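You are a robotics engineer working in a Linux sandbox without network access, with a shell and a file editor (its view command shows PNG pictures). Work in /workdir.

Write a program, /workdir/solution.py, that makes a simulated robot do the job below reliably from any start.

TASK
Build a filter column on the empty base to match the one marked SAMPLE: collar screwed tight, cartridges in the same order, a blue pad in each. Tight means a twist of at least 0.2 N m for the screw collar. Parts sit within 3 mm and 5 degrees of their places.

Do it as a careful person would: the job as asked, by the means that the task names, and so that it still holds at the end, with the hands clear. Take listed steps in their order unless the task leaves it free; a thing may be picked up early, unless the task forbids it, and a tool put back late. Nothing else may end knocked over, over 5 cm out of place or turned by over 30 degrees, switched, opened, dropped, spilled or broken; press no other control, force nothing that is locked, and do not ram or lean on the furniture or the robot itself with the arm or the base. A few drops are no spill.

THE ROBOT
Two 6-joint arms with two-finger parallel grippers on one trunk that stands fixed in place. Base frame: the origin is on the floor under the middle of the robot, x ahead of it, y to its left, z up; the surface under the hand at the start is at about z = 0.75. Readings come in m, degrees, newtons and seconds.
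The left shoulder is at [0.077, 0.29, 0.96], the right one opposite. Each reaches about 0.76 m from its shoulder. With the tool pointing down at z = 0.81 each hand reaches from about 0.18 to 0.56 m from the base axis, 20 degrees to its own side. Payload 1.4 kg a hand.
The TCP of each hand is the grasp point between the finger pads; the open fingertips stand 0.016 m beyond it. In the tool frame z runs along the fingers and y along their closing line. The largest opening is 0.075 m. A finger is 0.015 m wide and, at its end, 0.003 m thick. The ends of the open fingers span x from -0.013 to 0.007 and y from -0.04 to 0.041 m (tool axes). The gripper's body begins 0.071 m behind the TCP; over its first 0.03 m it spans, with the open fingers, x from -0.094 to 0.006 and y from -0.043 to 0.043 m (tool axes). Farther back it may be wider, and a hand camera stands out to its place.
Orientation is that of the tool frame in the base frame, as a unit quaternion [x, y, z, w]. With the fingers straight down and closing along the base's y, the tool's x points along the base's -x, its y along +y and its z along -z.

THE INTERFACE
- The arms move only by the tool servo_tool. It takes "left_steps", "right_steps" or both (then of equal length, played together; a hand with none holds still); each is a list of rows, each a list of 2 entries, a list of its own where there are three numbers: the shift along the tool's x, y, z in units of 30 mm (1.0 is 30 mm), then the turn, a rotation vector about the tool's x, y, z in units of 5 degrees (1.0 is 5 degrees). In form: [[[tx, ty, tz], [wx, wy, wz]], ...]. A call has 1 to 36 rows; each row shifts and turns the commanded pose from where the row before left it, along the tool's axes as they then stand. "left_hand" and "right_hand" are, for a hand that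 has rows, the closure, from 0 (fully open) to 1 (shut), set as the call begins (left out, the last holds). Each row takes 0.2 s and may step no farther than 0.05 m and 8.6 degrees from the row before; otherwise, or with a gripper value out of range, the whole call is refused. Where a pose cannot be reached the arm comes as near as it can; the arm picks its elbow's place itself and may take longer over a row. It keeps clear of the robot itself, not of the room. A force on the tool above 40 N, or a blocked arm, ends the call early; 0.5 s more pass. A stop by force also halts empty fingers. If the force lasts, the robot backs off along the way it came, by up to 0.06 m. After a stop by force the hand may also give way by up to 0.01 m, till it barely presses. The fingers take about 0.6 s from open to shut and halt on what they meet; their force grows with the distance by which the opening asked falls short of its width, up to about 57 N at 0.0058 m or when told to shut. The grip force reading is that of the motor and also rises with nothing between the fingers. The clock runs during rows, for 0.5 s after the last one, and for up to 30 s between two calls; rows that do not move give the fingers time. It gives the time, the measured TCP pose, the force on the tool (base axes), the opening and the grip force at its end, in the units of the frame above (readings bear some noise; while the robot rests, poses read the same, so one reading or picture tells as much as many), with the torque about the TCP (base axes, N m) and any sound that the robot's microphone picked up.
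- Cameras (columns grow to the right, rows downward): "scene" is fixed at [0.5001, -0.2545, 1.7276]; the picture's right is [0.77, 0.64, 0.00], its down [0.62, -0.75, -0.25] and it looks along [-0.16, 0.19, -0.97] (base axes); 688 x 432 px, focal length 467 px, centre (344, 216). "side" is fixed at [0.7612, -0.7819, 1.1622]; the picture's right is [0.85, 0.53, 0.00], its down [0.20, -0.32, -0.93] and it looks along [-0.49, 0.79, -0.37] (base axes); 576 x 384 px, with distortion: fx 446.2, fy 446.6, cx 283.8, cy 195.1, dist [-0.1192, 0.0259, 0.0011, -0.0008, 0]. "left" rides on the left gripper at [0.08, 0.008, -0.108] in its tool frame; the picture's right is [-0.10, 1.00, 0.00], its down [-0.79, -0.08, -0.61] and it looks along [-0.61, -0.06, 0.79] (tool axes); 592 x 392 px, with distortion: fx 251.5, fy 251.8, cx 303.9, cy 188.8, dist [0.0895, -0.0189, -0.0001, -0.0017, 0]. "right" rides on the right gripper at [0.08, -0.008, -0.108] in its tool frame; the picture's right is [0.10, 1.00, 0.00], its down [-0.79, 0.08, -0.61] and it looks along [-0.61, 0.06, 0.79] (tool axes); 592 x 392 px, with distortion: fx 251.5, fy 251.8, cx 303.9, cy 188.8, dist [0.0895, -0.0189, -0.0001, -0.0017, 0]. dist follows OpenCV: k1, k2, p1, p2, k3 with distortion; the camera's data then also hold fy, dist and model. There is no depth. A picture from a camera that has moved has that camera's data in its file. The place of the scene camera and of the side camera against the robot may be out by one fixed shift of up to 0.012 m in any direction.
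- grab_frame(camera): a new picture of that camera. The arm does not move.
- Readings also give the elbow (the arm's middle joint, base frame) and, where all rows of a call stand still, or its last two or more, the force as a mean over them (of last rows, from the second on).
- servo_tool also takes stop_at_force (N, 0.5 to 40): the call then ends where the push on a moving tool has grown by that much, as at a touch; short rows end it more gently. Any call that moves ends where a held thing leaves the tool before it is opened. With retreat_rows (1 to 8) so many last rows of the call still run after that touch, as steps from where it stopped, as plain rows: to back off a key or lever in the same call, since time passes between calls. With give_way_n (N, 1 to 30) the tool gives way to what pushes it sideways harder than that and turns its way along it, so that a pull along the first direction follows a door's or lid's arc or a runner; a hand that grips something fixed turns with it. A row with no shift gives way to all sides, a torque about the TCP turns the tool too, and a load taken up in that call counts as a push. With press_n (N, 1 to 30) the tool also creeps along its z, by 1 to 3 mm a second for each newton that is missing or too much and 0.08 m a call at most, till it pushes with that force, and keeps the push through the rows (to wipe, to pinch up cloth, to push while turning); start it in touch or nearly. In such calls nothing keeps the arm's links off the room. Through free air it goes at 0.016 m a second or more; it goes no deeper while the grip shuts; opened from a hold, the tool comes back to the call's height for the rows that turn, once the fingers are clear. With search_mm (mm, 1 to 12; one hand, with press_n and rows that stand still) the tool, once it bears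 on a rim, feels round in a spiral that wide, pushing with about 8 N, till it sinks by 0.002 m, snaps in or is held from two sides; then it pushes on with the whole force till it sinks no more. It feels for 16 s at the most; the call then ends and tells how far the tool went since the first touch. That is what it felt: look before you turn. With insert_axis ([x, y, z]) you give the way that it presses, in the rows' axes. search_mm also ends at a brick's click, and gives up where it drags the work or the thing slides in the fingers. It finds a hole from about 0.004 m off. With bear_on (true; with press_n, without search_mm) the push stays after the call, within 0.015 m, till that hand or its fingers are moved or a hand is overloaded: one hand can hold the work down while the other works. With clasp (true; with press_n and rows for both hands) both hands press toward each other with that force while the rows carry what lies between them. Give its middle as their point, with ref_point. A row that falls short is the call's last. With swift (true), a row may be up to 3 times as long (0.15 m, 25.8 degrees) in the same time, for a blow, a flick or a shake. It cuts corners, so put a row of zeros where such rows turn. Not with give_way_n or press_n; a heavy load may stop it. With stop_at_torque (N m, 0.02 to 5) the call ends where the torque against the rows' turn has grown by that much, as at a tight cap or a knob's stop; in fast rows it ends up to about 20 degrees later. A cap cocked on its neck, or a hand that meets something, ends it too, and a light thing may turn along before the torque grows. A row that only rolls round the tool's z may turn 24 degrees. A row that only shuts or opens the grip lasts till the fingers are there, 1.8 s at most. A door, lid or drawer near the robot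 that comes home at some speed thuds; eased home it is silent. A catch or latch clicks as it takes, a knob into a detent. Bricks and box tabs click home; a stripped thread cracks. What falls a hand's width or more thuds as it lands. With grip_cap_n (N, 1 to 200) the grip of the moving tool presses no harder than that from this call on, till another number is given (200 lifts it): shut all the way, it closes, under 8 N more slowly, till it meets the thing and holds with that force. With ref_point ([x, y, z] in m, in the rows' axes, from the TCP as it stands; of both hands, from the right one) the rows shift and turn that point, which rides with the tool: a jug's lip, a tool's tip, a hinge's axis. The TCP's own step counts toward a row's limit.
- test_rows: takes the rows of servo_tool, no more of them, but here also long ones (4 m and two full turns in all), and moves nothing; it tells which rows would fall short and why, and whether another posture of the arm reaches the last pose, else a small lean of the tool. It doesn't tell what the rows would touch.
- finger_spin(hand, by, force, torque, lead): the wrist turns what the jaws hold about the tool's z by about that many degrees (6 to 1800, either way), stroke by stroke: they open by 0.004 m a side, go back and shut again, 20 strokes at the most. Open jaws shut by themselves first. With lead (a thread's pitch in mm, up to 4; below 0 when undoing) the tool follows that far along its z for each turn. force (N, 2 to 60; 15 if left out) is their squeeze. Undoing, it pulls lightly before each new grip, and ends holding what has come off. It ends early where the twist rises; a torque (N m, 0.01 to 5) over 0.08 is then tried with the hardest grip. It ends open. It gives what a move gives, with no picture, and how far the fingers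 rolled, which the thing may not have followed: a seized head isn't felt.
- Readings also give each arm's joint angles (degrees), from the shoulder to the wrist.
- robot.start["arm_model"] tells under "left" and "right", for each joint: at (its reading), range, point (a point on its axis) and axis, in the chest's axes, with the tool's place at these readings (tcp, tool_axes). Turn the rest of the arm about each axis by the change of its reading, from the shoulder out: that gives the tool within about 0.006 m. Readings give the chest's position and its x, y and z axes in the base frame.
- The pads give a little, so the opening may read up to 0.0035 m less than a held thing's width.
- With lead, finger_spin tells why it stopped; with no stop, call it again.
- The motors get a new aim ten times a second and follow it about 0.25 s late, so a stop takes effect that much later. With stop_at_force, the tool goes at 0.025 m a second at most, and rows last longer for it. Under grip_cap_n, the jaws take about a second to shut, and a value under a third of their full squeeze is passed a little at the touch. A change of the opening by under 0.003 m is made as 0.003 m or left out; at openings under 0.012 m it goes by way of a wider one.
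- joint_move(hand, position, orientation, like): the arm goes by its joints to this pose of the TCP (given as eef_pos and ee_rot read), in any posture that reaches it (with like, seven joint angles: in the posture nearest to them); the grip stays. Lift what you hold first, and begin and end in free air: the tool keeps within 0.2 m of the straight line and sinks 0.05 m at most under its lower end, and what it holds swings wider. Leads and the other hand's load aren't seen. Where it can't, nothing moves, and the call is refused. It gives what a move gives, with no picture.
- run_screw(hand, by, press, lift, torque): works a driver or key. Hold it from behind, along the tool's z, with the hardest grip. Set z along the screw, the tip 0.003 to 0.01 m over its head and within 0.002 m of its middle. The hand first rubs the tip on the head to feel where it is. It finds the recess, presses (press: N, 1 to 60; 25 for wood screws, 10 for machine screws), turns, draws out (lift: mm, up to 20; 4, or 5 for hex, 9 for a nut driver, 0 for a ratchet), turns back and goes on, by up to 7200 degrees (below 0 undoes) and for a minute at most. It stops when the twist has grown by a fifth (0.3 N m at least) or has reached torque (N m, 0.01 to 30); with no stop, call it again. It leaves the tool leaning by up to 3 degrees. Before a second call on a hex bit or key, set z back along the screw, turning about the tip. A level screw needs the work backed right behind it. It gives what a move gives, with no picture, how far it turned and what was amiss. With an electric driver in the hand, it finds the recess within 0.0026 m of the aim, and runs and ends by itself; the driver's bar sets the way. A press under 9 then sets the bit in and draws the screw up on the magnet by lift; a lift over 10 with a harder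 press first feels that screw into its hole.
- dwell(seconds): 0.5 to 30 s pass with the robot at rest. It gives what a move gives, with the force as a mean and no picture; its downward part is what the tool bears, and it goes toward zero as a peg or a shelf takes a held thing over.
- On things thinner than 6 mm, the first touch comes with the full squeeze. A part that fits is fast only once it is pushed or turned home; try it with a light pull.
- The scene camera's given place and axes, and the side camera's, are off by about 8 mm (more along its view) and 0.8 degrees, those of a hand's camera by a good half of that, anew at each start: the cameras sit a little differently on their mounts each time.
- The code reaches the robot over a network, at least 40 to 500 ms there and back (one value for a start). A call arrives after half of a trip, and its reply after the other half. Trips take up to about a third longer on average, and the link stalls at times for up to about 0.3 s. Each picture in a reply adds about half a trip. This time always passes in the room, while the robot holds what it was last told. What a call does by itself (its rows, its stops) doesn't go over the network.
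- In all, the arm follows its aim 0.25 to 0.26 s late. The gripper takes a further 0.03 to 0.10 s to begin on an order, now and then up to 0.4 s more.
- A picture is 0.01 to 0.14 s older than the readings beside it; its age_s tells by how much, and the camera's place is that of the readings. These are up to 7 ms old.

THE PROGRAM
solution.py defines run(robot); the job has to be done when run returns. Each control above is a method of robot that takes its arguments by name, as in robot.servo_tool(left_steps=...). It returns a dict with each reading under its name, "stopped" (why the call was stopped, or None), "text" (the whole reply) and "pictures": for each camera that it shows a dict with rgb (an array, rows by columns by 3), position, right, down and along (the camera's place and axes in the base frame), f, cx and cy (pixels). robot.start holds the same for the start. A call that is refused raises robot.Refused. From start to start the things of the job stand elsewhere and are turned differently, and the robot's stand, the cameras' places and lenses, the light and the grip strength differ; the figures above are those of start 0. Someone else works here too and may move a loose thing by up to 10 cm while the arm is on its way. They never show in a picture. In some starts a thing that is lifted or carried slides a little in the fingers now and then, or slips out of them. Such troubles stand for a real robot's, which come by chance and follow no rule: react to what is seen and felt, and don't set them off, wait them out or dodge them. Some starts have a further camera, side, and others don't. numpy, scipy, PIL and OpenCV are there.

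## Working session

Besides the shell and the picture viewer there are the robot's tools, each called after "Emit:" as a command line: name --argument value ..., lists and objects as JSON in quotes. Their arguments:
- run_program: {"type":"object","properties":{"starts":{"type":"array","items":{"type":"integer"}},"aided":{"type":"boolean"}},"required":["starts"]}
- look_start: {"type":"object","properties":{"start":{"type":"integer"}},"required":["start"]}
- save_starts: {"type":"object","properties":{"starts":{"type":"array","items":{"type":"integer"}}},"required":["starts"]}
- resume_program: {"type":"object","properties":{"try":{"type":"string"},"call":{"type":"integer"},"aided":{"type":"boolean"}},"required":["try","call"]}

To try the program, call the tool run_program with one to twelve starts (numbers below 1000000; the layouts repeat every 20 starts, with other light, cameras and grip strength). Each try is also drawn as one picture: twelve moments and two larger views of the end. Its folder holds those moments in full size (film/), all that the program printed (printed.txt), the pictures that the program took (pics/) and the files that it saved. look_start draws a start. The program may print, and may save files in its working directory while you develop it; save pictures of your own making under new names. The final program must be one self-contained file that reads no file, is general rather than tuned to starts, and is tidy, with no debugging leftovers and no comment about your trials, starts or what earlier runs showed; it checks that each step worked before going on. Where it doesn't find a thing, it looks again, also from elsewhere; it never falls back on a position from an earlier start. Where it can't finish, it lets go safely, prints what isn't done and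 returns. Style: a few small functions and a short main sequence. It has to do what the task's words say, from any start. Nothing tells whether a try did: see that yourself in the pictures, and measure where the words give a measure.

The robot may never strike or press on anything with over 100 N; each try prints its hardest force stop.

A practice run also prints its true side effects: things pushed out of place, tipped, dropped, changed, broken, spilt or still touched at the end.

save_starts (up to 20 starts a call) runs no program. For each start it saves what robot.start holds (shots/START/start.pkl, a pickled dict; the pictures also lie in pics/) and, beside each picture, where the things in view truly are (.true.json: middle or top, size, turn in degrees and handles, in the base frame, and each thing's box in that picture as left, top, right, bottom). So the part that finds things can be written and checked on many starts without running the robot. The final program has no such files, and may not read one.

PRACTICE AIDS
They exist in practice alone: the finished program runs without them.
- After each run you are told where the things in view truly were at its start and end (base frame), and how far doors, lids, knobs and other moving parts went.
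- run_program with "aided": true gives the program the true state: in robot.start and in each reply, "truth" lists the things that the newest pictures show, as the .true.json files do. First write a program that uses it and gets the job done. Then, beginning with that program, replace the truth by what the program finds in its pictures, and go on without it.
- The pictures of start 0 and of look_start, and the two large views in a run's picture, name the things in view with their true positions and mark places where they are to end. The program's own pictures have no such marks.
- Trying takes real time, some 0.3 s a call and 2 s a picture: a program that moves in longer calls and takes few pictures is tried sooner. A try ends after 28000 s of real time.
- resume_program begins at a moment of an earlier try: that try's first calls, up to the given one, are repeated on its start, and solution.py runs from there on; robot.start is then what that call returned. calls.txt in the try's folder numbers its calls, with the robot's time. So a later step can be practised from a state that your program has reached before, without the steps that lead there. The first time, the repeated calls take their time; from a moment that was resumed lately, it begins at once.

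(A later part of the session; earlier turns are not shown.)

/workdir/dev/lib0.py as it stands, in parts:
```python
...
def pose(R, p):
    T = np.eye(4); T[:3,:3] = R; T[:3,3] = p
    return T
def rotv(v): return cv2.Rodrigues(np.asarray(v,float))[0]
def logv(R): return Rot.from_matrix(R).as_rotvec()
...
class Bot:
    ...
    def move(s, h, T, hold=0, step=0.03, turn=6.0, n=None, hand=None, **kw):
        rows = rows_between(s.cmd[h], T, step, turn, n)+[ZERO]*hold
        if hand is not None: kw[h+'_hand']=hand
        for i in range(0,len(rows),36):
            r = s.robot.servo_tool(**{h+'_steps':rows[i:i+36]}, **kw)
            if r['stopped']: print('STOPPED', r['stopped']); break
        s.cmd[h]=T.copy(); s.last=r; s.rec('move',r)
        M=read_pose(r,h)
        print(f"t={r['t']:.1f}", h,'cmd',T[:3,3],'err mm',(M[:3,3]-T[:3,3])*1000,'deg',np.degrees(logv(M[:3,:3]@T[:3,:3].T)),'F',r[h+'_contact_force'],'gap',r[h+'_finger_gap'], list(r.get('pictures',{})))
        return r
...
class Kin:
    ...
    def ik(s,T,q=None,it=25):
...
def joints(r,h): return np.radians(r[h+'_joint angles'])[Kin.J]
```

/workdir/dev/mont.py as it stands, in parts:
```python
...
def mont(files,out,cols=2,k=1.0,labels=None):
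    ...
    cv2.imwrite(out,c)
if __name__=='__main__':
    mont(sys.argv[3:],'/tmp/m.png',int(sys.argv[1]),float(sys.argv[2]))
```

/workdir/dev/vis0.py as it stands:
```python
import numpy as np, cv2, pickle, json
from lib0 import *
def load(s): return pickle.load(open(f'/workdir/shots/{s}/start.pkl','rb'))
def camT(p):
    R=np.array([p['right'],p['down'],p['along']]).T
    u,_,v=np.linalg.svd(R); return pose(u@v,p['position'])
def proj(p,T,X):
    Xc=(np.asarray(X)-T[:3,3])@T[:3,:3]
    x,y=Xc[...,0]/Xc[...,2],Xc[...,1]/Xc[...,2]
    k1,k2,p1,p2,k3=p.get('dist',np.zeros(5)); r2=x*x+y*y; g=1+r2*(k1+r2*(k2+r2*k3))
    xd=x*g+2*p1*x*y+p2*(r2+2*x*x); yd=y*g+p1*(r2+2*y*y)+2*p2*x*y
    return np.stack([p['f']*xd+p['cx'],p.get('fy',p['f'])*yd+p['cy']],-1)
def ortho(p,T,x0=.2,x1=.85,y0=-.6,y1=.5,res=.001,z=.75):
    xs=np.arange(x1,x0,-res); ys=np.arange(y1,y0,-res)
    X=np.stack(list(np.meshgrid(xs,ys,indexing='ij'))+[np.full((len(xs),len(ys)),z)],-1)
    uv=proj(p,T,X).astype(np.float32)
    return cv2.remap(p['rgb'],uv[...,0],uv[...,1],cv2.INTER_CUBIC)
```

Emit:
run_program --starts '[0,1]'

```text
start 0: the program ran to its end; ended at 225 s after 169 calls; force stops 0; side effects: none; picture: runs/003_start0/film.png
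truly, at the start (base frame, m): column base middle [0.541, -0.086, 0.778], turned 68.0 degrees; quartz cartridge middle [0.351, -0.353, 0.772], turned 175.0 degrees; strainer pad middle [0.42, -0.079, 0.754], turned -40.0 degrees; carbon cartridge middle [0.406, -0.158, 0.772], turned -71.0 degrees; strainer pad middle [0.397, 0.012, 0.754], turned -170.0 degrees; porcelain cartridge middle [0.5, -0.211, 0.772], turned 151.0 degrees; strainer pad middle [0.362, 0.249, 0.754], turned -1.0 degrees; granite cartridge middle [0.38, -0.257, 0.772], turned 110.0 degrees; strainer pad middle [0.391, 0.125, 0.754], turned 50.0 degrees; filling hopper middle [0.316, 0.109, 0.769], turned -104.0 degrees; dust cover middle [0.437, -0.379, 0.762], turned 11.0 degrees; screw collar middle [0.322, -0.116, 0.761], turned -96.0 degrees; sample column middle [0.482, 0.254, 0.88], turned -116.0 degrees
truly, at the end (base frame, m): column base middle [0.541, -0.086, 0.778], turned 68.0 degrees; quartz cartridge middle [0.351, -0.353, 0.772], turned 175.0 degrees; strainer pad middle [0.42, -0.079, 0.754], turned -40.0 degrees; carbon cartridge middle [0.406, -0.158, 0.772], turned -71.0 degrees; strainer pad middle [0.397, 0.012, 0.754], turned -170.0 degrees; porcelain cartridge middle [0.5, -0.211, 0.772], turned 151.0 degrees; strainer pad middle [0.362, 0.249, 0.754], turned -1.0 degrees; granite cartridge middle [0.38, -0.257, 0.772], turned 110.0 degrees; strainer pad middle [0.391, 0.125, 0.754], turned 50.0 degrees; filling hopper middle [0.316, 0.109, 0.769], turned -104.0 degrees; dust cover middle [0.437, -0.379, 0.762], turned 11.0 degrees; screw collar middle [0.322, -0.116, 0.761], turned -96.0 degrees; small bag middle [0.7, -0.217, 0.753], turned -94.0 degrees; porcelain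 sand sachet middle [0.625, -0.34, 0.758]; one-pin jumper connector middle [0.741, -0.148, 0.751], turned 103.0 degrees; three-pin jumper connector middle [0.762, -0.137, 0.751], turned 91.0 degrees
truly, parts that move: lamp button slides from 0 (shut) to 3 (open) mm: -0 at the start, -0 to -0 on the way, -0 at the end
  -0.15   0.902] err mm [-2.4 -1.7 -1.3] deg [-0.0586  0.2475  0.2808] F [-4.5, -2.4, -1.9] gap 0.075 []
t=207.5 right cmd [ 0.5   -0.15   0.904] err mm [-3.4 -2.2 -3.7] deg [-0.1169  0.5782  0.2939] F [-7.7, -2.9, -2.4] gap 0.075 []
t=208.5 right cmd [ 0.5   -0.15   0.906] err mm [-3.8 -2.3 -5.7] deg [-0.1608  0.6841  0.4084] F [-6.1, -2.4, -3.0] gap 0.075 []
t=209.5 right cmd [ 0.5   -0.15   0.908] err mm [-2.9 -1.8 -4.8] deg [-0.1169  0.5782  0.2939] F [-5.8, -2.2, -3.5] gap 0.075 []
t=210.5 right cmd [ 0.5  -0.15  0.91] err mm [-4.2 -2.1 -7. ] deg [-0.1558  0.7989  0.3026] F [-5.8, -2.6, -2.9] gap 0.075 []
t=211.5 right cmd [ 0.5   -0.15   0.908] err mm [-4.2 -2.  -4.9] deg [-0.1558  0.7989  0.3026] F [-5.5, -2.6, -3.1] gap 0.075 []
t=212.5 right cmd [ 0.5   -0.15   0.906] err mm [-4.2 -2.  -2.9] deg [-0.1558  0.7989  0.3026] F [-1.3, -1.6, -0.8] gap 0.075 []
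t=213.5 right cmd [ 0.5   -0.15   0.904] err mm [-4.2 -1.9 -0.9] deg [-0.1558  0.7989  0.3026] F [-0.7, -0.4, -0.1] gap 0.075 []
t=214.5 right cmd [ 0.5   -0.15   0.902] err mm [-4.2 -1.8  1.1] deg [-0.1558  0.7989  0.3026] F [0.1, -0.7, 1.6] gap 0.075 []
t=215.5 right cmd [ 0.5  -0.15  0.9 ] err mm [-3.  -1.7  3.2] deg [-0.1169  0.5782  0.2939] F [0.5, 0.6, 1.9] gap 0.075 []
t=216.5 right cmd [ 0.5   -0.15   0.898] err mm [-1.6 -1.2  5.4] deg [0.0559 0.2427 0.3249] F [2.7, 0.5, 1.9] gap 0.075 []
t=217.4 right cmd [ 0.5   -0.15   0.896] err mm [-0.5 -0.8  7.6] deg [0.0947 0.0222 0.3162] F [2.1, 1.1, 3.3] gap 0.075 []
t=218.4 right cmd [ 0.5   -0.15   0.894] err mm [-0.1 -0.4  8.9] deg [ 0.1335 -0.198   0.3074] F [2.2, 0.5, 3.2] gap 0.075 []
t=219.4 right cmd [ 0.5   -0.15   0.892] err mm [ 0.5 -0.1 10.5] deg [ 0.2676 -0.3134  0.3472] F [1.5, 0.2, 2.3] gap 0.075 []
t=220.4 right cmd [ 0.5  -0.15  0.89] err mm [ 0.7  0.  11.3] deg [ 0.287  -0.4235  0.3428] F [2.6, -0.4, 3.3] gap 0.075 []
t=221.4 right cmd [ 0.5   -0.15   0.892] err mm [0.8 0.1 9.2] deg [ 0.287  -0.4235  0.3428] F [0.6, -0.3, 2.0] gap 0.075 []
t=222.4 right cmd [ 0.5   -0.15   0.894] err mm [0.7 0.1 7.1] deg [ 0.287  -0.4235  0.3428] F [-0.4, -0.1, 1.4] gap 0.075 []
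t=223.4 right cmd [ 0.5   -0.15   0.896] err mm [0.7 0.1 5.1] deg [ 0.287  -0.4235  0.3428] F [-1.7, -1.8, 0.2] gap 0.075 []
t=224.4 right cmd [ 0.5   -0.15   0.898] err mm [0.7 0.1 3.1] deg [ 0.287  -0.4235  0.3428] F [-3.9, -1.9, -0.2] gap 0.075 []
t=225.4 right cmd [ 0.5  -0.15  0.9 ] err mm [0.5 0.1 1.1] deg [ 0.2676 -0.3134  0.3472] F [-3.9, -1.8, -1.5] gap 0.075 []

start 1: the program ran to its end; ended at 221 s after 169 calls; force stops 0; side effects: none; picture: runs/003_start1/film.png
truly, at the start (base frame, m): column base middle [0.544, -0.007, 0.778], turned -21.0 degrees; quartz cartridge middle [0.38, -0.208, 0.772], turned 16.0 degrees; strainer pad middle [0.37, 0.269, 0.754], turned 56.0 degrees; carbon cartridge middle [0.45, -0.134, 0.772], turned 141.0 degrees; strainer pad middle [0.363, 0.189, 0.754], turned 164.0 degrees; porcelain cartridge middle [0.467, -0.232, 0.772], turned 120.0 degrees; strainer pad middle [0.602, 0.127, 0.754], turned -16.0 degrees; granite cartridge middle [0.499, -0.325, 0.772], turned 55.0 degrees; strainer pad middle [0.313, 0.114, 0.754], turned 97.0 degrees; filling hopper middle [0.498, 0.152, 0.769], turned -17.0 degrees; dust cover middle [0.358, -0.079, 0.762], turned 7.0 degrees; screw collar middle [0.342, 0.033, 0.761], turned -72.0 degrees; sample column middle [0.468, 0.304, 0.88], turned -89.0 degrees; porcelain sand sachet middle [0.625, -0.29, 0.758]
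truly, at the end (base frame, m): column base middle [0.544, -0.007, 0.778], turned -21.0 degrees; quartz cartridge middle [0.38, -0.208, 0.772], turned 16.0 degrees; strainer pad middle [0.37, 0.269, 0.754], turned 56.0 degrees; carbon cartridge middle [0.45, -0.134, 0.772], turned 141.0 degrees; strainer pad middle [0.363, 0.189, 0.754], turned 164.0 degrees; porcelain cartridge middle [0.467, -0.232, 0.772], turned 120.0 degrees; strainer pad middle [0.602, 0.127, 0.754], turned -16.0 degrees; granite cartridge middle [0.499, -0.325, 0.772], turned 55.0 degrees; strainer pad middle [0.313, 0.114, 0.754], turned 97.0 degrees; filling hopper middle [0.498, 0.152, 0.769], turned -17.0 degrees; dust cover middle [0.358, -0.079, 0.762], turned 7.0 degrees; screw collar middle [0.342, 0.033, 0.761], turned -72.0 degrees; porcelain sand sachet middle [0.625, -0.29, 0.758]; small bag middle [0.7, -0.167, 0.753], turned -94.0 degrees; jar lid middle [0.665, -0.368, 0.805], turned -90.0 degrees; collecting jar middle [0.665, -0.368, 0.778], turned -90.0 degrees
deg [-0.15   -0.0209  0.3774] F [-2.8, -2.1, -0.9] gap 0.0749 []
t=203.3 right cmd [ 0.5   -0.15   0.904] err mm [-1.2 -1.6 -2.1] deg [-0.1695  0.0892  0.3818] F [-1.6, -0.6, -0.6] gap 0.0749 []
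t=204.3 right cmd [ 0.5   -0.15   0.906] err mm [-3.3 -2.3 -4.4] deg [-0.3812  0.6453  0.3596] F [-6.1, -2.9, -2.4] gap 0.0749 []
t=205.3 right cmd [ 0.5   -0.15   0.908] err mm [-3.3 -2.5 -5.2] deg [-0.4007  0.7556  0.3639] F [-6.5, -2.6, -3.2] gap 0.0749 []
t=206.2 right cmd [ 0.5  -0.15  0.91] err mm [-3.8 -2.5 -6. ] deg [-0.4046  0.7793  0.3442] F [-6.7, -3.1, -3.5] gap 0.0749 []
t=207.2 right cmd [ 0.5   -0.15   0.908] err mm [-3.3 -2.1 -3.3] deg [-0.4007  0.7556  0.3639] F [-3.4, -2.2, -1.7] gap 0.0749 []
t=208.2 right cmd [ 0.5   -0.15   0.906] err mm [-3.3 -1.9 -1.4] deg [-0.4007  0.7556  0.3639] F [-3.6, -2.1, -2.4] gap 0.0749 []
t=209.2 right cmd [ 0.5   -0.15   0.904] err mm [-3.3 -1.9  0.6] deg [-0.4007  0.7556  0.3639] F [-1.8, -1.1, 0.1] gap 0.0749 []
t=210.1 right cmd [ 0.5   -0.15   0.902] err mm [-3.  -1.8  2.6] deg [-0.3812  0.6453  0.3596] F [0.3, -0.1, 0.6] gap 0.0749 []
t=211.1 right cmd [ 0.5  -0.15  0.9 ] err mm [-1.3 -1.4  5. ] deg [-0.2125  0.3339  0.3708] F [0.3, -0.2, 0.8] gap 0.0749 []
t=212.1 right cmd [ 0.5   -0.15   0.898] err mm [ 0.5 -0.8  7.1] deg [-0.0398 -0.0015  0.4019] F [2.9, 0.7, 3.6] gap 0.0749 []
t=213.0 right cmd [ 0.5   -0.15   0.896] err mm [ 0.3 -0.7  7.9] deg [-0.0204 -0.1116  0.3975] F [2.3, 0.0, 2.3] gap 0.0749 []
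t=214.0 right cmd [ 0.5   -0.15   0.894] err mm [ 0.5 -0.8  8.3] deg [-0.001  -0.2217  0.3931] F [2.7, -0.5, 3.4] gap 0.0749 []
t=215.0 right cmd [ 0.5   -0.15   0.892] err mm [ 0.4 -0.6  8.2] deg [ 0.0472 -0.3523  0.2983] F [2.7, -0.4, 3.2] gap 0.0749 []
t=215.9 right cmd [ 0.5  -0.15  0.89] err mm [ 0.2 -0.3  8.7] deg [ 0.0472 -0.3523  0.2983] F [2.1, -0.5, 2.9] gap 0.0749 []
t=216.9 right cmd [ 0.5   -0.15   0.892] err mm [ 0.3 -0.5  6.7] deg [ 0.0472 -0.3523  0.2983] F [2.0, 0.0, 3.6] gap 0.0749 []
t=217.9 right cmd [ 0.5   -0.15   0.894] err mm [ 0.2 -0.5  4.6] deg [ 0.0472 -0.3523  0.2983] F [-1.5, 0.7, 0.0] gap 0.0749 []
t=218.9 right cmd [ 0.5   -0.15   0.896] err mm [ 0.2 -0.4  2.7] deg [ 0.0472 -0.3523  0.2983] F [-2.6, -1.5, 0.0] gap 0.0749 []
t=219.8 right cmd [ 0.5   -0.15   0.898] err mm [ 0.1 -0.4  0.8] deg [ 0.0472 -0.3523  0.2983] F [-2.6, -2.3, -2.0] gap 0.0749 []
t=220.8 right cmd [ 0.5  -0.15  0.9 ] err mm [-1.5 -1.  -1.3] deg [-0.1695  0.0892  0.3818] F [-4.5, -1.9, -2.5] gap 0.0749 []
```

```bash
ls /workdir/runs
```

```text
002_start0
003_start0
003_start1
```

```bash
cd /workdir/dev; python3 -c "import matplotlib; print(matplotlib.__version__)"; cat > plot.py <<'E'
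import numpy as np, cv2
COL=[(200,60,0),(0,0,220),(0,150,0),(160,0,160),(0,150,200),(90,90,90),(0,0,0)]
def panel(series,title='',W=440,H=260,line=False):
    im=np.full((H,W,3),255,np.uint8)
    xs=np.concatenate([np.asarray(s[0],float) for s in series]); ys=np.concatenate([np.asarray(s[1],float) for s in series])
    x0,x1,y0,y1=np.nanmin(xs),np.nanmax(xs),np.nanmin(ys),np.nanmax(ys)
    f=lambda x,y:(int(45+(x-x0)/(x1-x0+1e-12)*(W-55)),int(H-20-(y-y0)/(y1-y0+1e-12)*(H-40)))
    for y in np.linspace(y0,y1,5):
        cv2.line(im,f(x0,y),f(x1,y),(225,225,225)); cv2.putText(im,f'{y:.3g}',(0,f(x0,y)[1]+4),0,.38,(0,0,0))
    for x in np.linspace(x0,x1,5): cv2.putText(im,f'{x:.3g}',(f(x,y0)[0]-14,H-4),0,.38,(0,0,0))
    if y0<0<y1: cv2.line(im,f(x0,0),f(x1,0),(150,150,150))
    for k,(x,y) in enumerate(series):
        pts=[f(a,b) for a,b in zip(x,y) if np.isfinite(b)]
        for i,p in enumerate(pts):
            cv2.circle(im,p,2,COL[k%7],-1)
            if line and i: cv2.line(im,pts[i-1],p,COL[k%7])
    cv2.putText(im,title,(50,12),0,.45,(0,0,0)); return im
def grid(ps,cols,out='/tmp/p.png'):
    while len(ps)%cols: ps.append(np.full_like(ps[0],255))
    cv2.imwrite(out,np.vstack([np.hstack(ps[i:i+cols]) for i in range(0,len(ps),cols)]))
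E
python3 - <<'E'
from vis0 import *
from plot import *
ps=[]
D={}
for s in (0,1):
    L=pickle.load(open(f'../runs/003_start{s}/log.pkl','rb')); st=L[0][1]
    K=Kin(st,'right'); Q=[];C=[]
    for tag,r,cmd in L:
        if tag!='move': continue
        q=joints(r,'right'); qc,e=K.ik(cmd['right'],q); Q.append(q);C.append(qc)
    D[s]=np.degrees(Q),np.degrees(C)
for j in range(6):
    ps.append(panel([(np.diff(C[3:50,j]),(Q-C)[4:50,j]) for Q,C in D.values()],f'j{j} err vs move'))
for j in range(6):
    Q,C=D[0]
    ps.append(panel([(range(len(C)-49),C[49:,j]),(range(len(C)-49),Q[49:,j])],f'j{j} cmd/meas',line=True))
grid(ps,3)
E
```

```text
Traceback (most recent call last):
  File "<string>", line 1, in <module>
    import matplotlib; print(matplotlib.__version__)
    ^^^^^^^^^^^^^^^^^
ModuleNotFoundError: No module named 'matplotlib'
```

View /tmp/p.png

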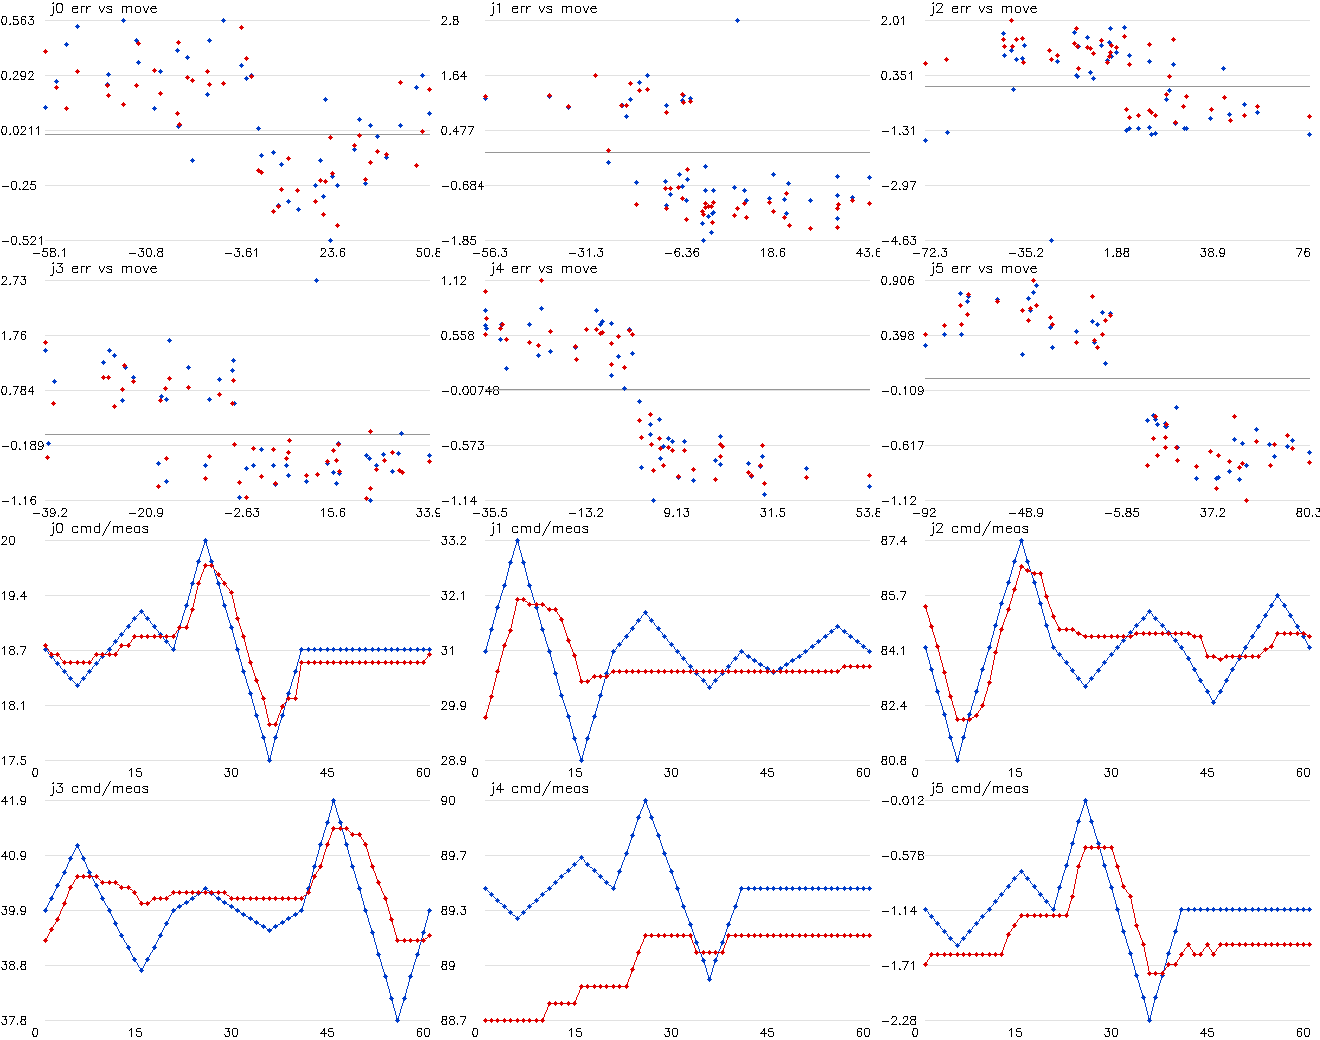

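```bash
cd /workdir/dev; cat > cloth0.py <<'E'
from vis0 import *
from scipy.spatial import cKDTree
Z0=.75
def rays(p,uv):
    K=np.array([[p['f'],0,p['cx']],[0,p.get('fy',p['f']),p['cy']],[0,0,1.]])
    n=cv2.undistortPointsIter(np.asarray(uv,float).reshape(-1,1,2),K,np.asarray(p.get('dist',np.zeros(5)),float),None,None,(3,20,1e-6))[:,0]
    return np.c_[n,np.ones(len(n))]
def onplane(T,r,z=Z0):
    d=r@np.swapaxes(T[...,:3,:3],-1,-2); o=T[...,None,:3,3]
    return o[...,:2]+d[...,:2]*((z-o[...,2:])/np.minimum(d[...,2:],-1e-3))
def corners(p,T,res=.001,mode='harm',box=(.2,.95,-.75,.6),sig=4.5):
    xs=np.arange(box[0],box[1],res); ys=np.arange(box[2],box[3],res)
    X=np.stack(list(np.meshgrid(xs,ys,indexing='ij'))+[np.full((len(xs),len(ys)),Z0)],-1).astype(np.float32)
    Xc=(X-T[:3,3])@T[:3,:3]
    uv=proj(p,T,X).astype(np.float32)
    H,W=p['rgb'].shape[:2]
    ok=(Xc[...,2]>.02)&(np.hypot(Xc[...,0],Xc[...,1])<1.5*Xc[...,2])&(uv[...,0]>0)&(uv[...,0]<W-1)&(uv[...,1]>0)&(uv[...,1]<H-1)
    g=cv2.remap(cv2.cvtColor(p['rgb'],cv2.COLOR_RGB2GRAY).astype(np.float32),uv[...,0],uv[...,1],cv2.INTER_LINEAR)
    ok=cv2.erode(ok.astype(np.uint8),np.ones((17,17),np.uint8))>0
    r=int(sig*3); yy,xx=np.mgrid[-r:r+1,-r:r+1]; rr=np.hypot(xx,yy); w=rr**2*np.exp(-rr**2/2/sig**2); w/=w.sum()
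    a=np.arctan2(yy,xx)
    f=lambda im,k:cv2.filter2D(im,-1,k.astype(np.float32))
    h3=np.hypot(f(g,w*np.cos(3*a)),f(g,w*np.sin(3*a)))
    var=f(g*g,w)-f(g,w)**2
    s=2*h3**2/(np.maximum(var,0)+25)
    m=(s==cv2.dilate(s,np.ones((9,9))))&(s>.45)&ok
    i,j=np.nonzero(m)
    di=.5*(s[i+1,j]-s[i-1,j])/(2*s[i,j]-s[i+1,j]-s[i-1,j]); dj=.5*(s[i,j+1]-s[i,j-1])/(2*s[i,j]-s[i,j+1]-s[i,j-1])
    P=np.c_[xs[i]+di*res,ys[j]+dj*res,np.full(len(i),Z0)]
    ph=np.arctan2(f(g,w*np.sin(3*a)),f(g,w*np.cos(3*a)))[i,j]
    return P,s[i,j],ph,g,s
if __name__=='__main__':
    from mont import mont
    L=pickle.load(open('../runs/003_start0/log.pkl','rb'))
    pics=[list(r['pictures'].values())[0] for tag,r,c in L if tag=='snap']
    ims=[]
    for p in [pics[0]]+pics[2:7]:
        T=camT(p); t=time.time(); P,s,ph,g,S=corners(p,T); print(time.time()-t,len(P))
        im=p['rgb'][:,:,::-1].copy()
        for (u,v),k,f in zip(proj(p,T,P),s,ph): cv2.circle(im,(int(u*16),int(v*16)),40,(0,0,255) if np.sin(f)>0 else (0,255,0),-1 if k>.6 else 1,cv2.LINE_AA,4)
        ims.append(im)
    mont(ims,'/tmp/m.png',3,1)
E
python3 cloth0.py
```

```text
0.33675622940063477 397
0.2432999610900879 272
0.23291969299316406 157
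0.22533702850341797 227Traceback (most recent call last):
  File "/workdir/dev/cloth0.py", line 38, in <module>
    T=camT(p); t=time.time(); P,s,ph,g,S=corners(p,T); print(time.time()-t,len(P))
                                         ~~~~~~~^^^^^
  File "/workdir/dev/cloth0.py", line 28, in corners
    di=.5*(s[i+1,j]-s[i-1,j])/(2*s[i,j]-s[i+1,j]-s[i-1,j]); dj=.5*(s[i,j+1]-s[i,j-1])/(2*s[i,j]-s[i,j+1]-s[i,j-1])
           ~^^^^^^^
IndexError: index 750 is out of bounds for axis 0 with size 750
```

View /tmp/m.png

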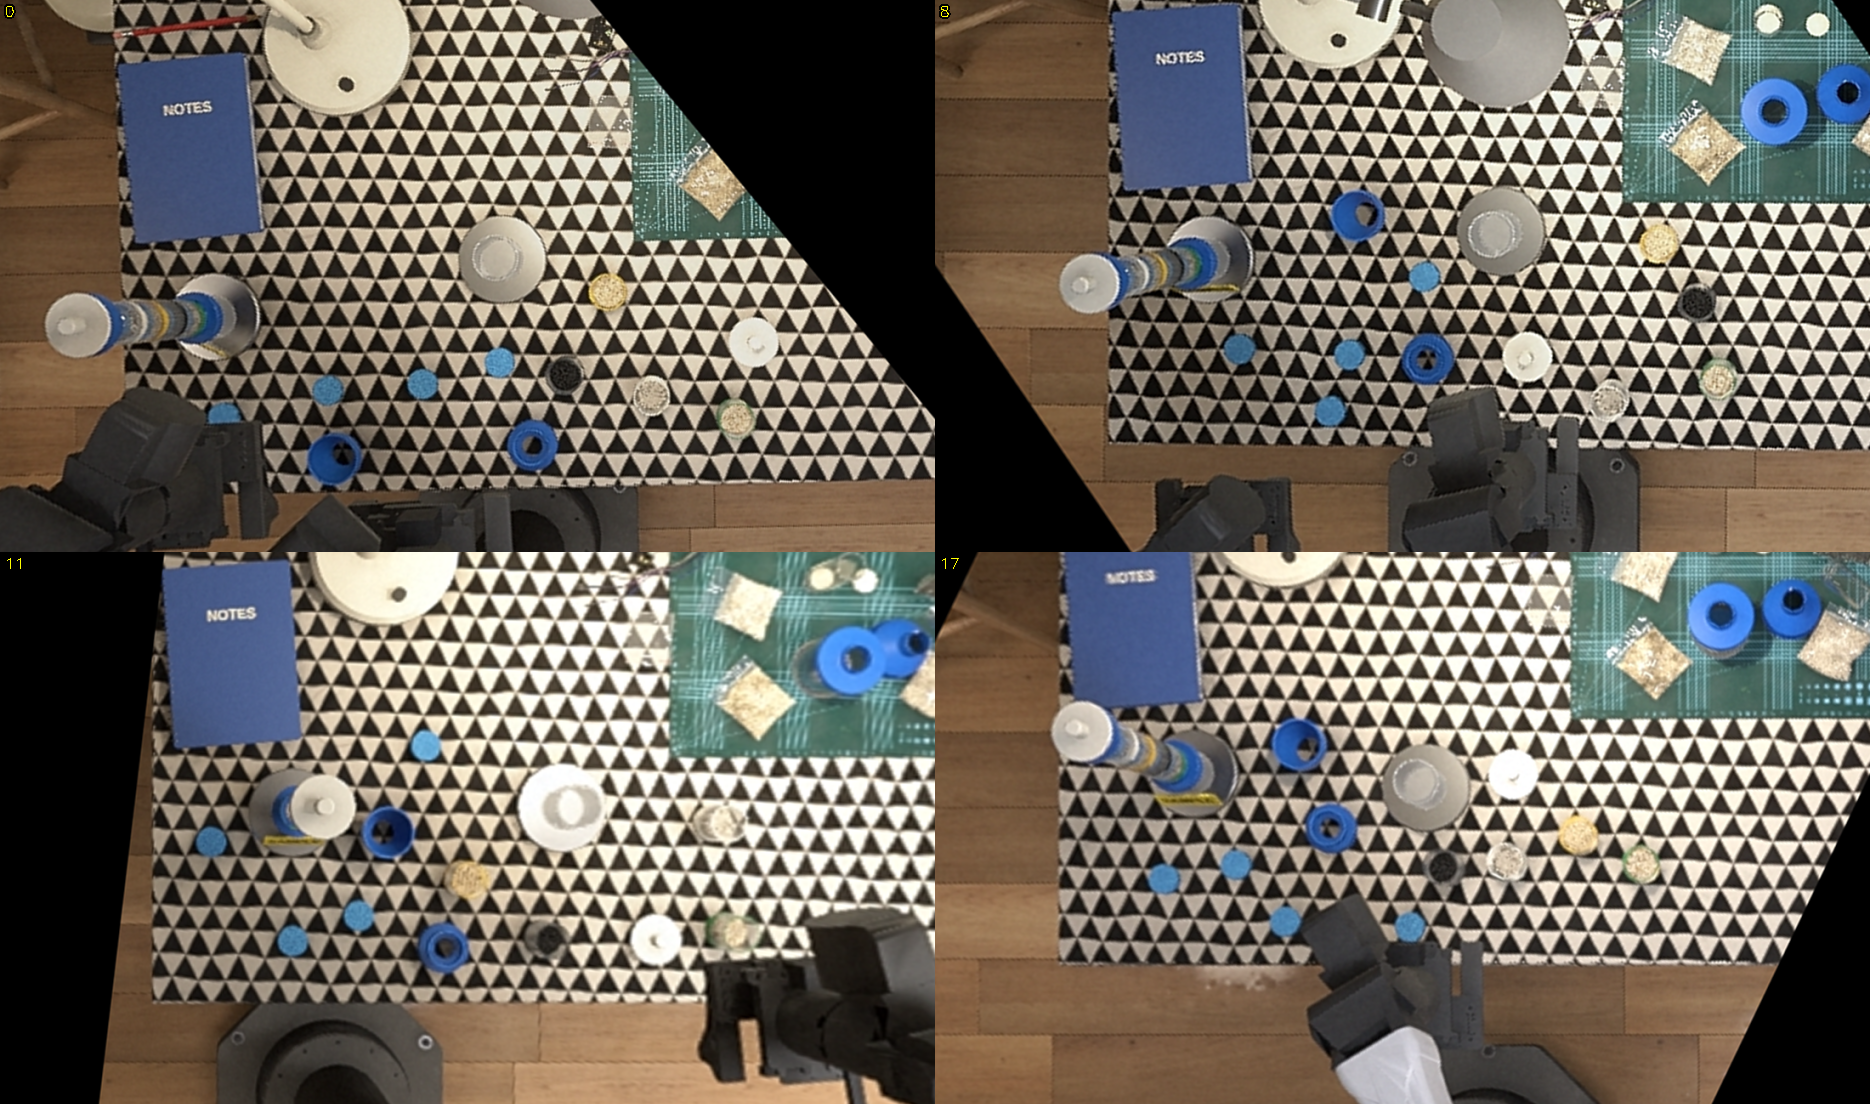

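```bash
cd /workdir/dev; sed -i 's/np.ones((17,17),np.uint8))>0/np.ones((17,17),np.uint8),borderValue=0)>0/' cloth0.py; rm /tmp/m.png; python3 cloth0.py
```

```text
0.3031649589538574 397
0.21373295783996582 271
0.21417903900146484 157
0.20584464073181152 227
0.22057843208312988 145
0.2039046287536621 223
```

View /tmp/m.png

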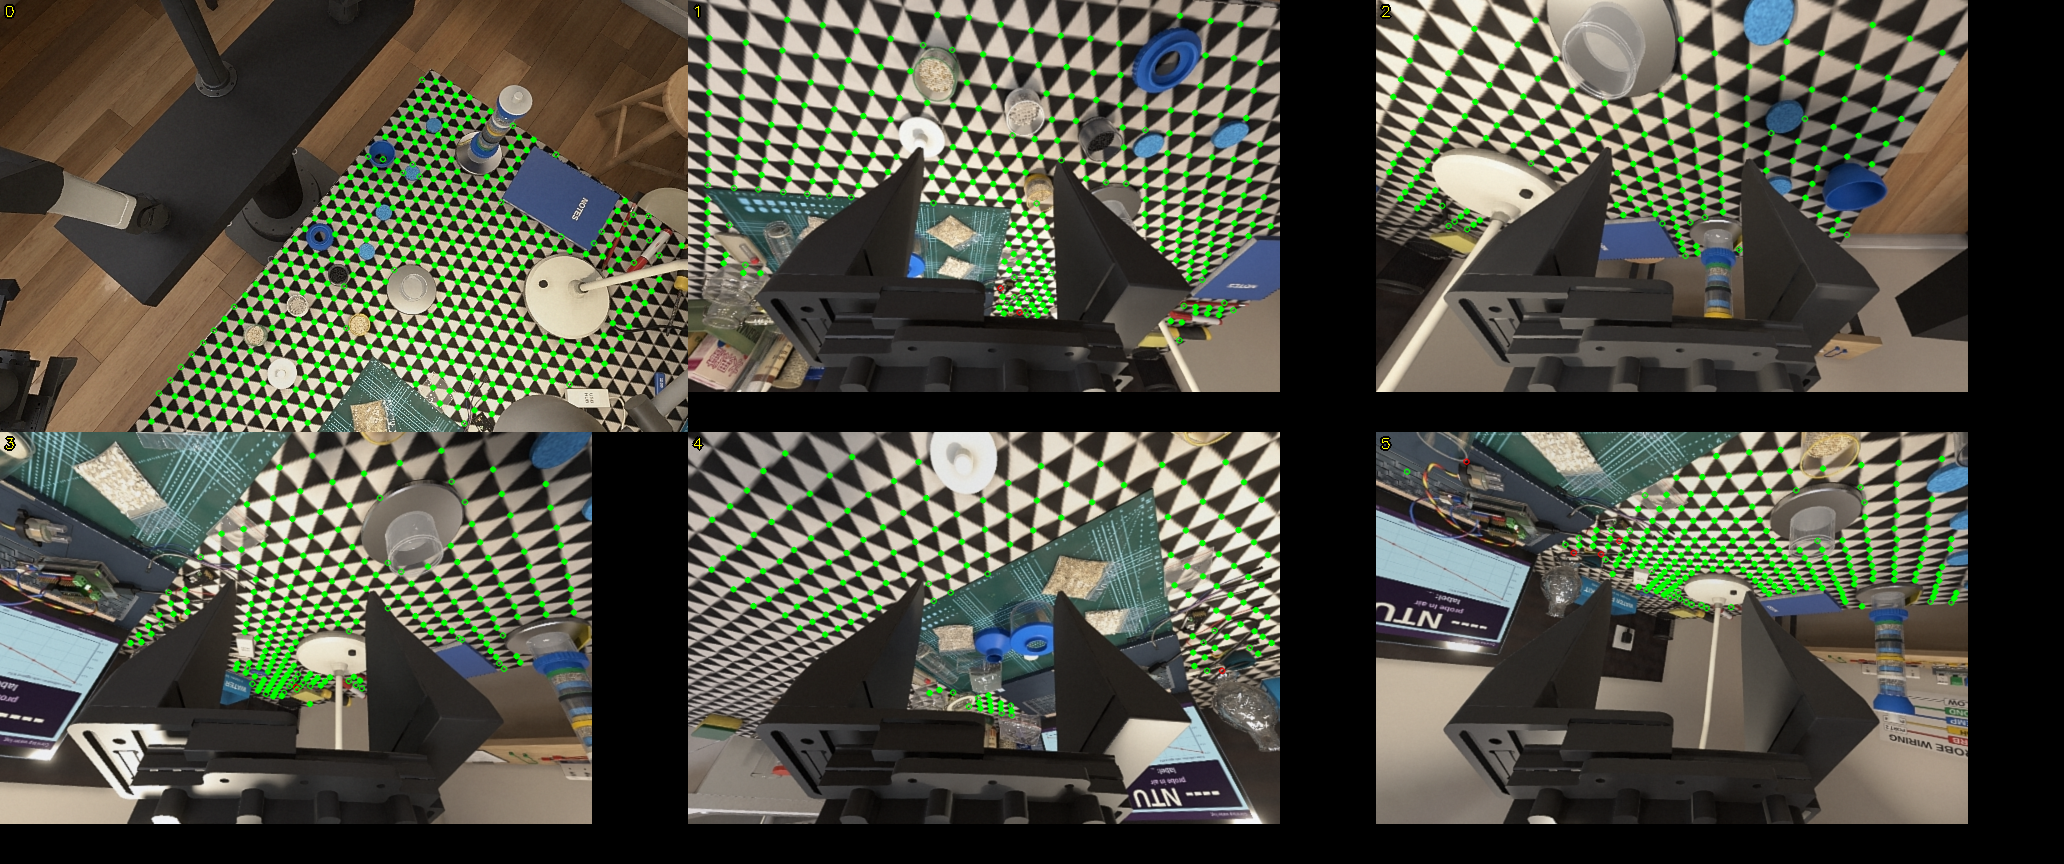

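```bash
cd /workdir/dev; cat > cloth1.py <<'E'
from cloth0 import *
def nudge(T,d):
    return pose(rotv(d[3:])@T[:3,:3],T[:3,3]+d[:3])
def skew(v):
    S=np.zeros(v.shape[:-1]+(3,3)); S[...,0,1]=-v[...,2];S[...,0,2]=v[...,1];S[...,1,0]=v[...,2];S[...,1,2]=-v[...,0];S[...,2,0]=-v[...,1];S[...,2,1]=v[...,0]; return S
def resid(T,r,X):
    D=X-T[:3,3]; C=D@T[:3,:3]; n=C[:,:2]/C[:,2:]
    A=np.zeros((len(X),2,3)); A[:,0,0]=A[:,1,1]=1; A[:,:,2]=-n; A=A/C[:,2,None,None]@T[:3,:3].T
    J=np.concatenate([-A,A@skew(D)],2)
    S=(A[:,:,:2]@A[:,:,:2].transpose(0,2,1))*.0003**2+np.eye(2)*(.15/250)**2
    Wt=np.linalg.inv(np.linalg.cholesky(S))
    return (Wt@(n-r[:,:2])[...,None])[...,0],Wt@J
def solve(T,T0,r,X,P0,it=2):
    for _ in range(it):
        e,J=resid(T,r,X); w=1/np.sqrt(1+(e**2).sum(1)/6)
        e2=(e*w[:,None]).ravel(); J=(J*w[:,None,None]).reshape(-1,6)
        d0=np.r_[T[:3,3]-T0[:3,3],logv(T[:3,:3]@T0[:3,:3].T)]
        H=J.T@J
        T=nudge(T,-np.linalg.solve(H+P0,J.T@e2+P0@d0))
    return T,e,H
def locate(p,T0,M,tree,sp=.015,sr=np.radians(4)):
    P0=np.diag([sp**-2]*3+[sr**-2]*3)
    P,s,ph,_,_=corners(p,T0); P=P[s>.6]
    dist=np.linalg.norm(P-T0[:3,3],axis=1)
    P=P[dist<4*(T0[2,3]-Z0)]
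    if len(P)<12: return None
    r=rays(p,proj(p,T0,P))
    dist=np.linalg.norm(P-T0[:3,3],axis=1)
    dens=np.array([len(x) for x in cKDTree(P).query_ball_point(P,.045)])
    densm=np.array([len(x) for x in tree.query_ball_point(P,.06)])
    seed=np.argmin(dist+.03*(7-np.minimum(dens,7))+.02*(15-np.minimum(densm,15)))
    order=np.argsort(np.linalg.norm(P-P[seed],axis=1)); res=[]
    for m in tree.query_ball_point(P[seed],.07):
        T=T0
        for _ in range(3):
            e,J=resid(T,r[[seed]],M[[m]]); J=J[0]; d0=np.r_[T[:3,3]-T0[:3,3],logv(T[:3,:3]@T0[:3,:3].T)]
            T=nudge(T,-np.linalg.solve(J.T@J+P0,J.T@e[0]+P0@d0))
        for k in (5,9,16,30,60,120,999,999):
            i=order[:k]; d,j=tree.query(np.c_[onplane(T,r[i]),np.full(len(i),Z0)]); g=d<.008
            if g.sum()<2: continue
            T,e,H=solve(T,T0,r[i[g]],M[j[g]],P0)
        if g.sum()<10: continue
        res.append((np.exp(-(e**2).sum(1)/4).sum(),T,g.sum(),np.sqrt(np.median((e**2).sum(1))),r[i[g]],j[g]))
    res.sort(key=lambda a:-a[0])
    return res
if __name__=='__main__':
  for st in (0,1):
    L=pickle.load(open(f'../runs/003_start{st}/log.pkl','rb')); out=[]
    for k,(tag,r,c) in enumerate(L):
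        if tag!='snap': continue
        cam,p=list(r['pictures'].items())[0]
        if cam=='scene':
            M,s,ph,_,_=corners(p,camT(p),box=(.2,1.1,-.85,.6)); M=M[s>.6]; tree=cKDTree(M); scene=p
        if cam!='right': continue
        T0=camT(p); res=locate(p,T0,M,tree)
        if not res: print('none'); continue
        sc,T,n,rms,rr,jj=res[0]
        sec=[a[0] for a in res if np.linalg.norm(a[1][:3,3]-T[:3,3])>.01]
        if k%6==0: print(k,f'{sc:.0f} {sec[0] if sec else 0:.0f} n{n} rms{rms:.2f}',((T[:3,3]-T0[:3,3])*1000).round(1),np.degrees(logv(T[:3,:3]@T0[:3,:3].T)).round(2))
        out.append(dict(k=k,T=T,T0=T0,r=rr,j=jj,read={a:b for a,b in L[k-1][1].items() if a!='pictures'},cmd=c['right'],sc=sc,sec=sec[0] if sec else 0))
    pickle.dump((out,M,scene,L[0][1]),open(f'/tmp/cal{st}.pkl','wb'))
    print(min(o['sc']/o['sec'] for o in out))
E
time python3 cloth1.py
```

```text
1.0291560598083245
none
none
1.865612897624835/workdir/dev/cloth0.py:15: RuntimeWarning: overflow encountered in cast
  uv=proj(p,T,X).astype(np.float32)

real	0m29.440s
user	0m29.136s
sys	0m0.720s
```

```bash
cd /workdir/dev; cat > an1.py <<'E'
from cloth1 import *
for st in (0,1):
    out,M,scene,start=pickle.load(open(f'/tmp/cal{st}.pkl','rb'))
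    for o in out[:48:3]+out[46:]:
        T,T0=o['T'],o['T0']; e,J=resid(T,o['r'],M[o['j']]); J=J.reshape(-1,6); sd=np.sqrt(np.diag(np.linalg.inv(J.T@J)))
        print(o['k'],f"{o['sc']:.0f} {o['sec']:.0f} n{len(e)} rms{np.sqrt(np.median((e**2).sum(1))):.2f}",((T[:3,3]-T0[:3,3])*1000).round(1),np.degrees(logv(T[:3,:3]@T0[:3,:3].T)).round(2),'sd %.2f %.2f'%(sd[:3].max()*1000,np.degrees(sd[3:].max())))
E
python3 an1.py
```

```text
7 154 51 n180 rms0.58 [  6.6 -12.2  -7.2] [ 0.39 -3.81  2.11] sd 0.10 0.02
13 50 21 n54 rms0.17 [  5.6 -13.2  -2.8] [-0.02 -3.67  2.53] sd 0.42 0.08
19 105 42 n112 rms0.36 [10.  -9.7  0.8] [-0.87 -3.58  2.28] sd 0.27 0.03
25 167 63 n181 rms0.35 [ 1.9 -1.5 -2. ] [ 1.12 -3.6   2.06] sd 0.16 0.02
31 155 70 n181 rms0.58 [  6.9 -10.8  -2.2] [ 0.62 -3.67  2.33] sd 0.16 0.02
37 133 60 n188 rms0.86 [ 4.3 -7.9 -4.9] [ 1.57 -3.25  2.21] sd 0.10 0.01
43 125 52 n132 rms0.32 [ 7.  -8.3  2.2] [-0.25 -3.68  2.07] sd 0.21 0.02
49 163 73 n204 rms0.72 [  9.1 -10.2  -2.9] [ 0.17 -3.71  2.27] sd 0.10 0.01
55 186 76 n218 rms0.53 [ 6.9 -6.1  0.7] [ 0.01 -3.83  1.98] sd 0.14 0.01
61 167 58 n184 rms0.41 [ 2.  -2.  -2.2] [ 1.05 -3.43  2.09] sd 0.12 0.02
67 125 41 n134 rms0.31 [ 1.6 -1.6  0.1] [ 1.   -3.53  2.3 ] sd 0.13 0.02
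73 146 54 n159 rms0.42 [ 1.7 -2.1 -2.1] [ 1.36 -3.39  2.13] sd 0.14 0.02
79 40 17 n42 rms0.25 [  1.6 -10.8  -2.4] [ 0.26 -3.84  2.41] sd 0.46 0.09
85 137 62 n163 rms0.60 [ 9.8 -9.6  0.8] [-0.44 -3.61  2.37] sd 0.11 0.01
91 146 56 n170 rms0.60 [  9.9 -13.7  -3.4] [-0.85 -3.63  2.28] sd 0.17 0.02
97 121 52 n148 rms0.68 [ 11.9 -12.2   1.2] [-1.41 -3.4   2.26] sd 0.12 0.01
99 133 55 n150 rms0.43 [ 5.  -6.3 -0. ] [ 0.77 -3.45  2.39] sd 0.13 0.02
101 134 57 n153 rms0.44 [ 4.8 -5.6 -0.2] [ 0.77 -3.43  2.49] sd 0.12 0.02
103 135 57 n152 rms0.41 [ 4.5 -5.3 -0.3] [ 0.75 -3.42  2.53] sd 0.12 0.02
105 132 54 n149 rms0.44 [ 4.6 -5.2  0. ] [ 0.78 -3.46  2.55] sd 0.13 0.02
107 134 56 n152 rms0.40 [ 4.6 -5.1 -0.1] [ 0.77 -3.43  2.55] sd 0.12 0.02
109 134 54 n151 rms0.41 [ 4.2 -4.6 -0.3] [ 0.76 -3.41  2.57] sd 0.12 0.02
121 132 51 n148 rms0.45 [ 5.5 -6.9 -0.8] [ 0.75 -3.31  2.31] sd 0.12 0.02
123 131 52 n148 rms0.45 [ 5.4 -6.9 -0.8] [ 0.75 -3.32  2.33] sd 0.12 0.02
125 131 53 n148 rms0.47 [ 5.3 -6.8 -0.8] [ 0.75 -3.33  2.34] sd 0.12 0.02
127 131 52 n148 rms0.45 [ 5.1 -6.5 -0.6] [ 0.76 -3.35  2.35] sd 0.12 0.02
129 135 56 n151 rms0.44 [ 5.4 -6.7 -0.6] [ 0.77 -3.36  2.34] sd 0.12 0.02
7 132 41 n160 rms0.76 [-2.7 -0.9  3.5] [-1.34  1.1   2.08] sd 0.13 0.02
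13 44 13 n46 rms0.24 [-6.4 -1.   2.4] [-1.03  2.18  2.34] sd 0.45 0.10
19 92 31 n103 rms0.52 [-2.8  3.2  3.5] [-1.67  1.2   1.57] sd 0.26 0.03
25 162 53 n171 rms0.25 [-1.4  5.2  4.5] [-2.58 -0.56  1.6 ] sd 0.17 0.02
31 124 48 n145 rms0.62 [-4.  -0.9  3. ] [-2.5   0.87  1.47] sd 0.16 0.02
39 26 10 n27 rms0.19 [-8.6 -0.8  1.4] [-1.22  2.15  2.31] sd 1.11 0.21
45 125 42 n136 rms0.44 [-1.2  5.6  4.4] [-1.81  0.39  1.89] sd 0.15 0.02
51 112 41 n119 rms0.36 [-1.4 -1.2  1.7] [-2.82  0.58  1.68] sd 0.22 0.03
57 119 39 n138 rms0.64 [-6.1 -4.3  2.7] [-2.4   1.41  1.69] sd 0.13 0.02
65 96 39 n129 rms0.82 [-0.5  5.5  3.1] [-1.07  1.19  2.15] sd 0.17 0.02
71 91 33 n96 rms0.36 [-3.6  2.4  2.2] [-2.41  1.13  1.23] sd 0.33 0.03
77 120 34 n134 rms0.42 [0.6 2.1 2.2] [-2.52 -0.19  2.17] sd 0.10 0.02
83 105 45 n146 rms1.01 [-2.1  1.6  3.5] [-1.71  0.87  2.27] sd 0.09 0.01
89 85 30 n97 rms0.59 [-4.9 -5.1  1.2] [-3.48  0.94  1.41] sd 0.19 0.03
95 144 54 n192 rms0.92 [-1.1 -2.1 -0.3] [-2.67  0.06  2.05] sd 0.12 0.01
101 105 37 n116 rms0.44 [-1.7  0.4  3.2] [-2.72  0.51  1.51] sd 0.16 0.02
103 104 36 n114 rms0.43 [-2.   1.   3.2] [-2.73  0.49  1.61] sd 0.16 0.02
105 107 35 n115 rms0.41 [-2.3  1.3  3. ] [-2.73  0.52  1.69] sd 0.16 0.02
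107 106 36 n115 rms0.43 [-2.3  1.6  3. ] [-2.73  0.5   1.68] sd 0.16 0.02
109 107 37 n115 rms0.38 [-2.4  1.7  3.1] [-2.74  0.52  1.71] sd 0.16 0.02
121 104 36 n116 rms0.44 [-1.6 -0.1  2.5] [-2.73  0.62  1.55] sd 0.14 0.02
123 104 37 n115 rms0.41 [-1.6 -0.1  2.6] [-2.72  0.61  1.55] sd 0.14 0.02
125 106 37 n117 rms0.41 [-1.8  0.4  2.6] [-2.72  0.59  1.61] sd 0.14 0.02
127 105 35 n116 rms0.45 [-1.9  0.6  2.7] [-2.74  0.56  1.62] sd 0.15 0.02
129 105 36 n115 rms0.47 [-2.2  0.7  2.7] [-2.71  0.53  1.62] sd 0.15 0.02
```

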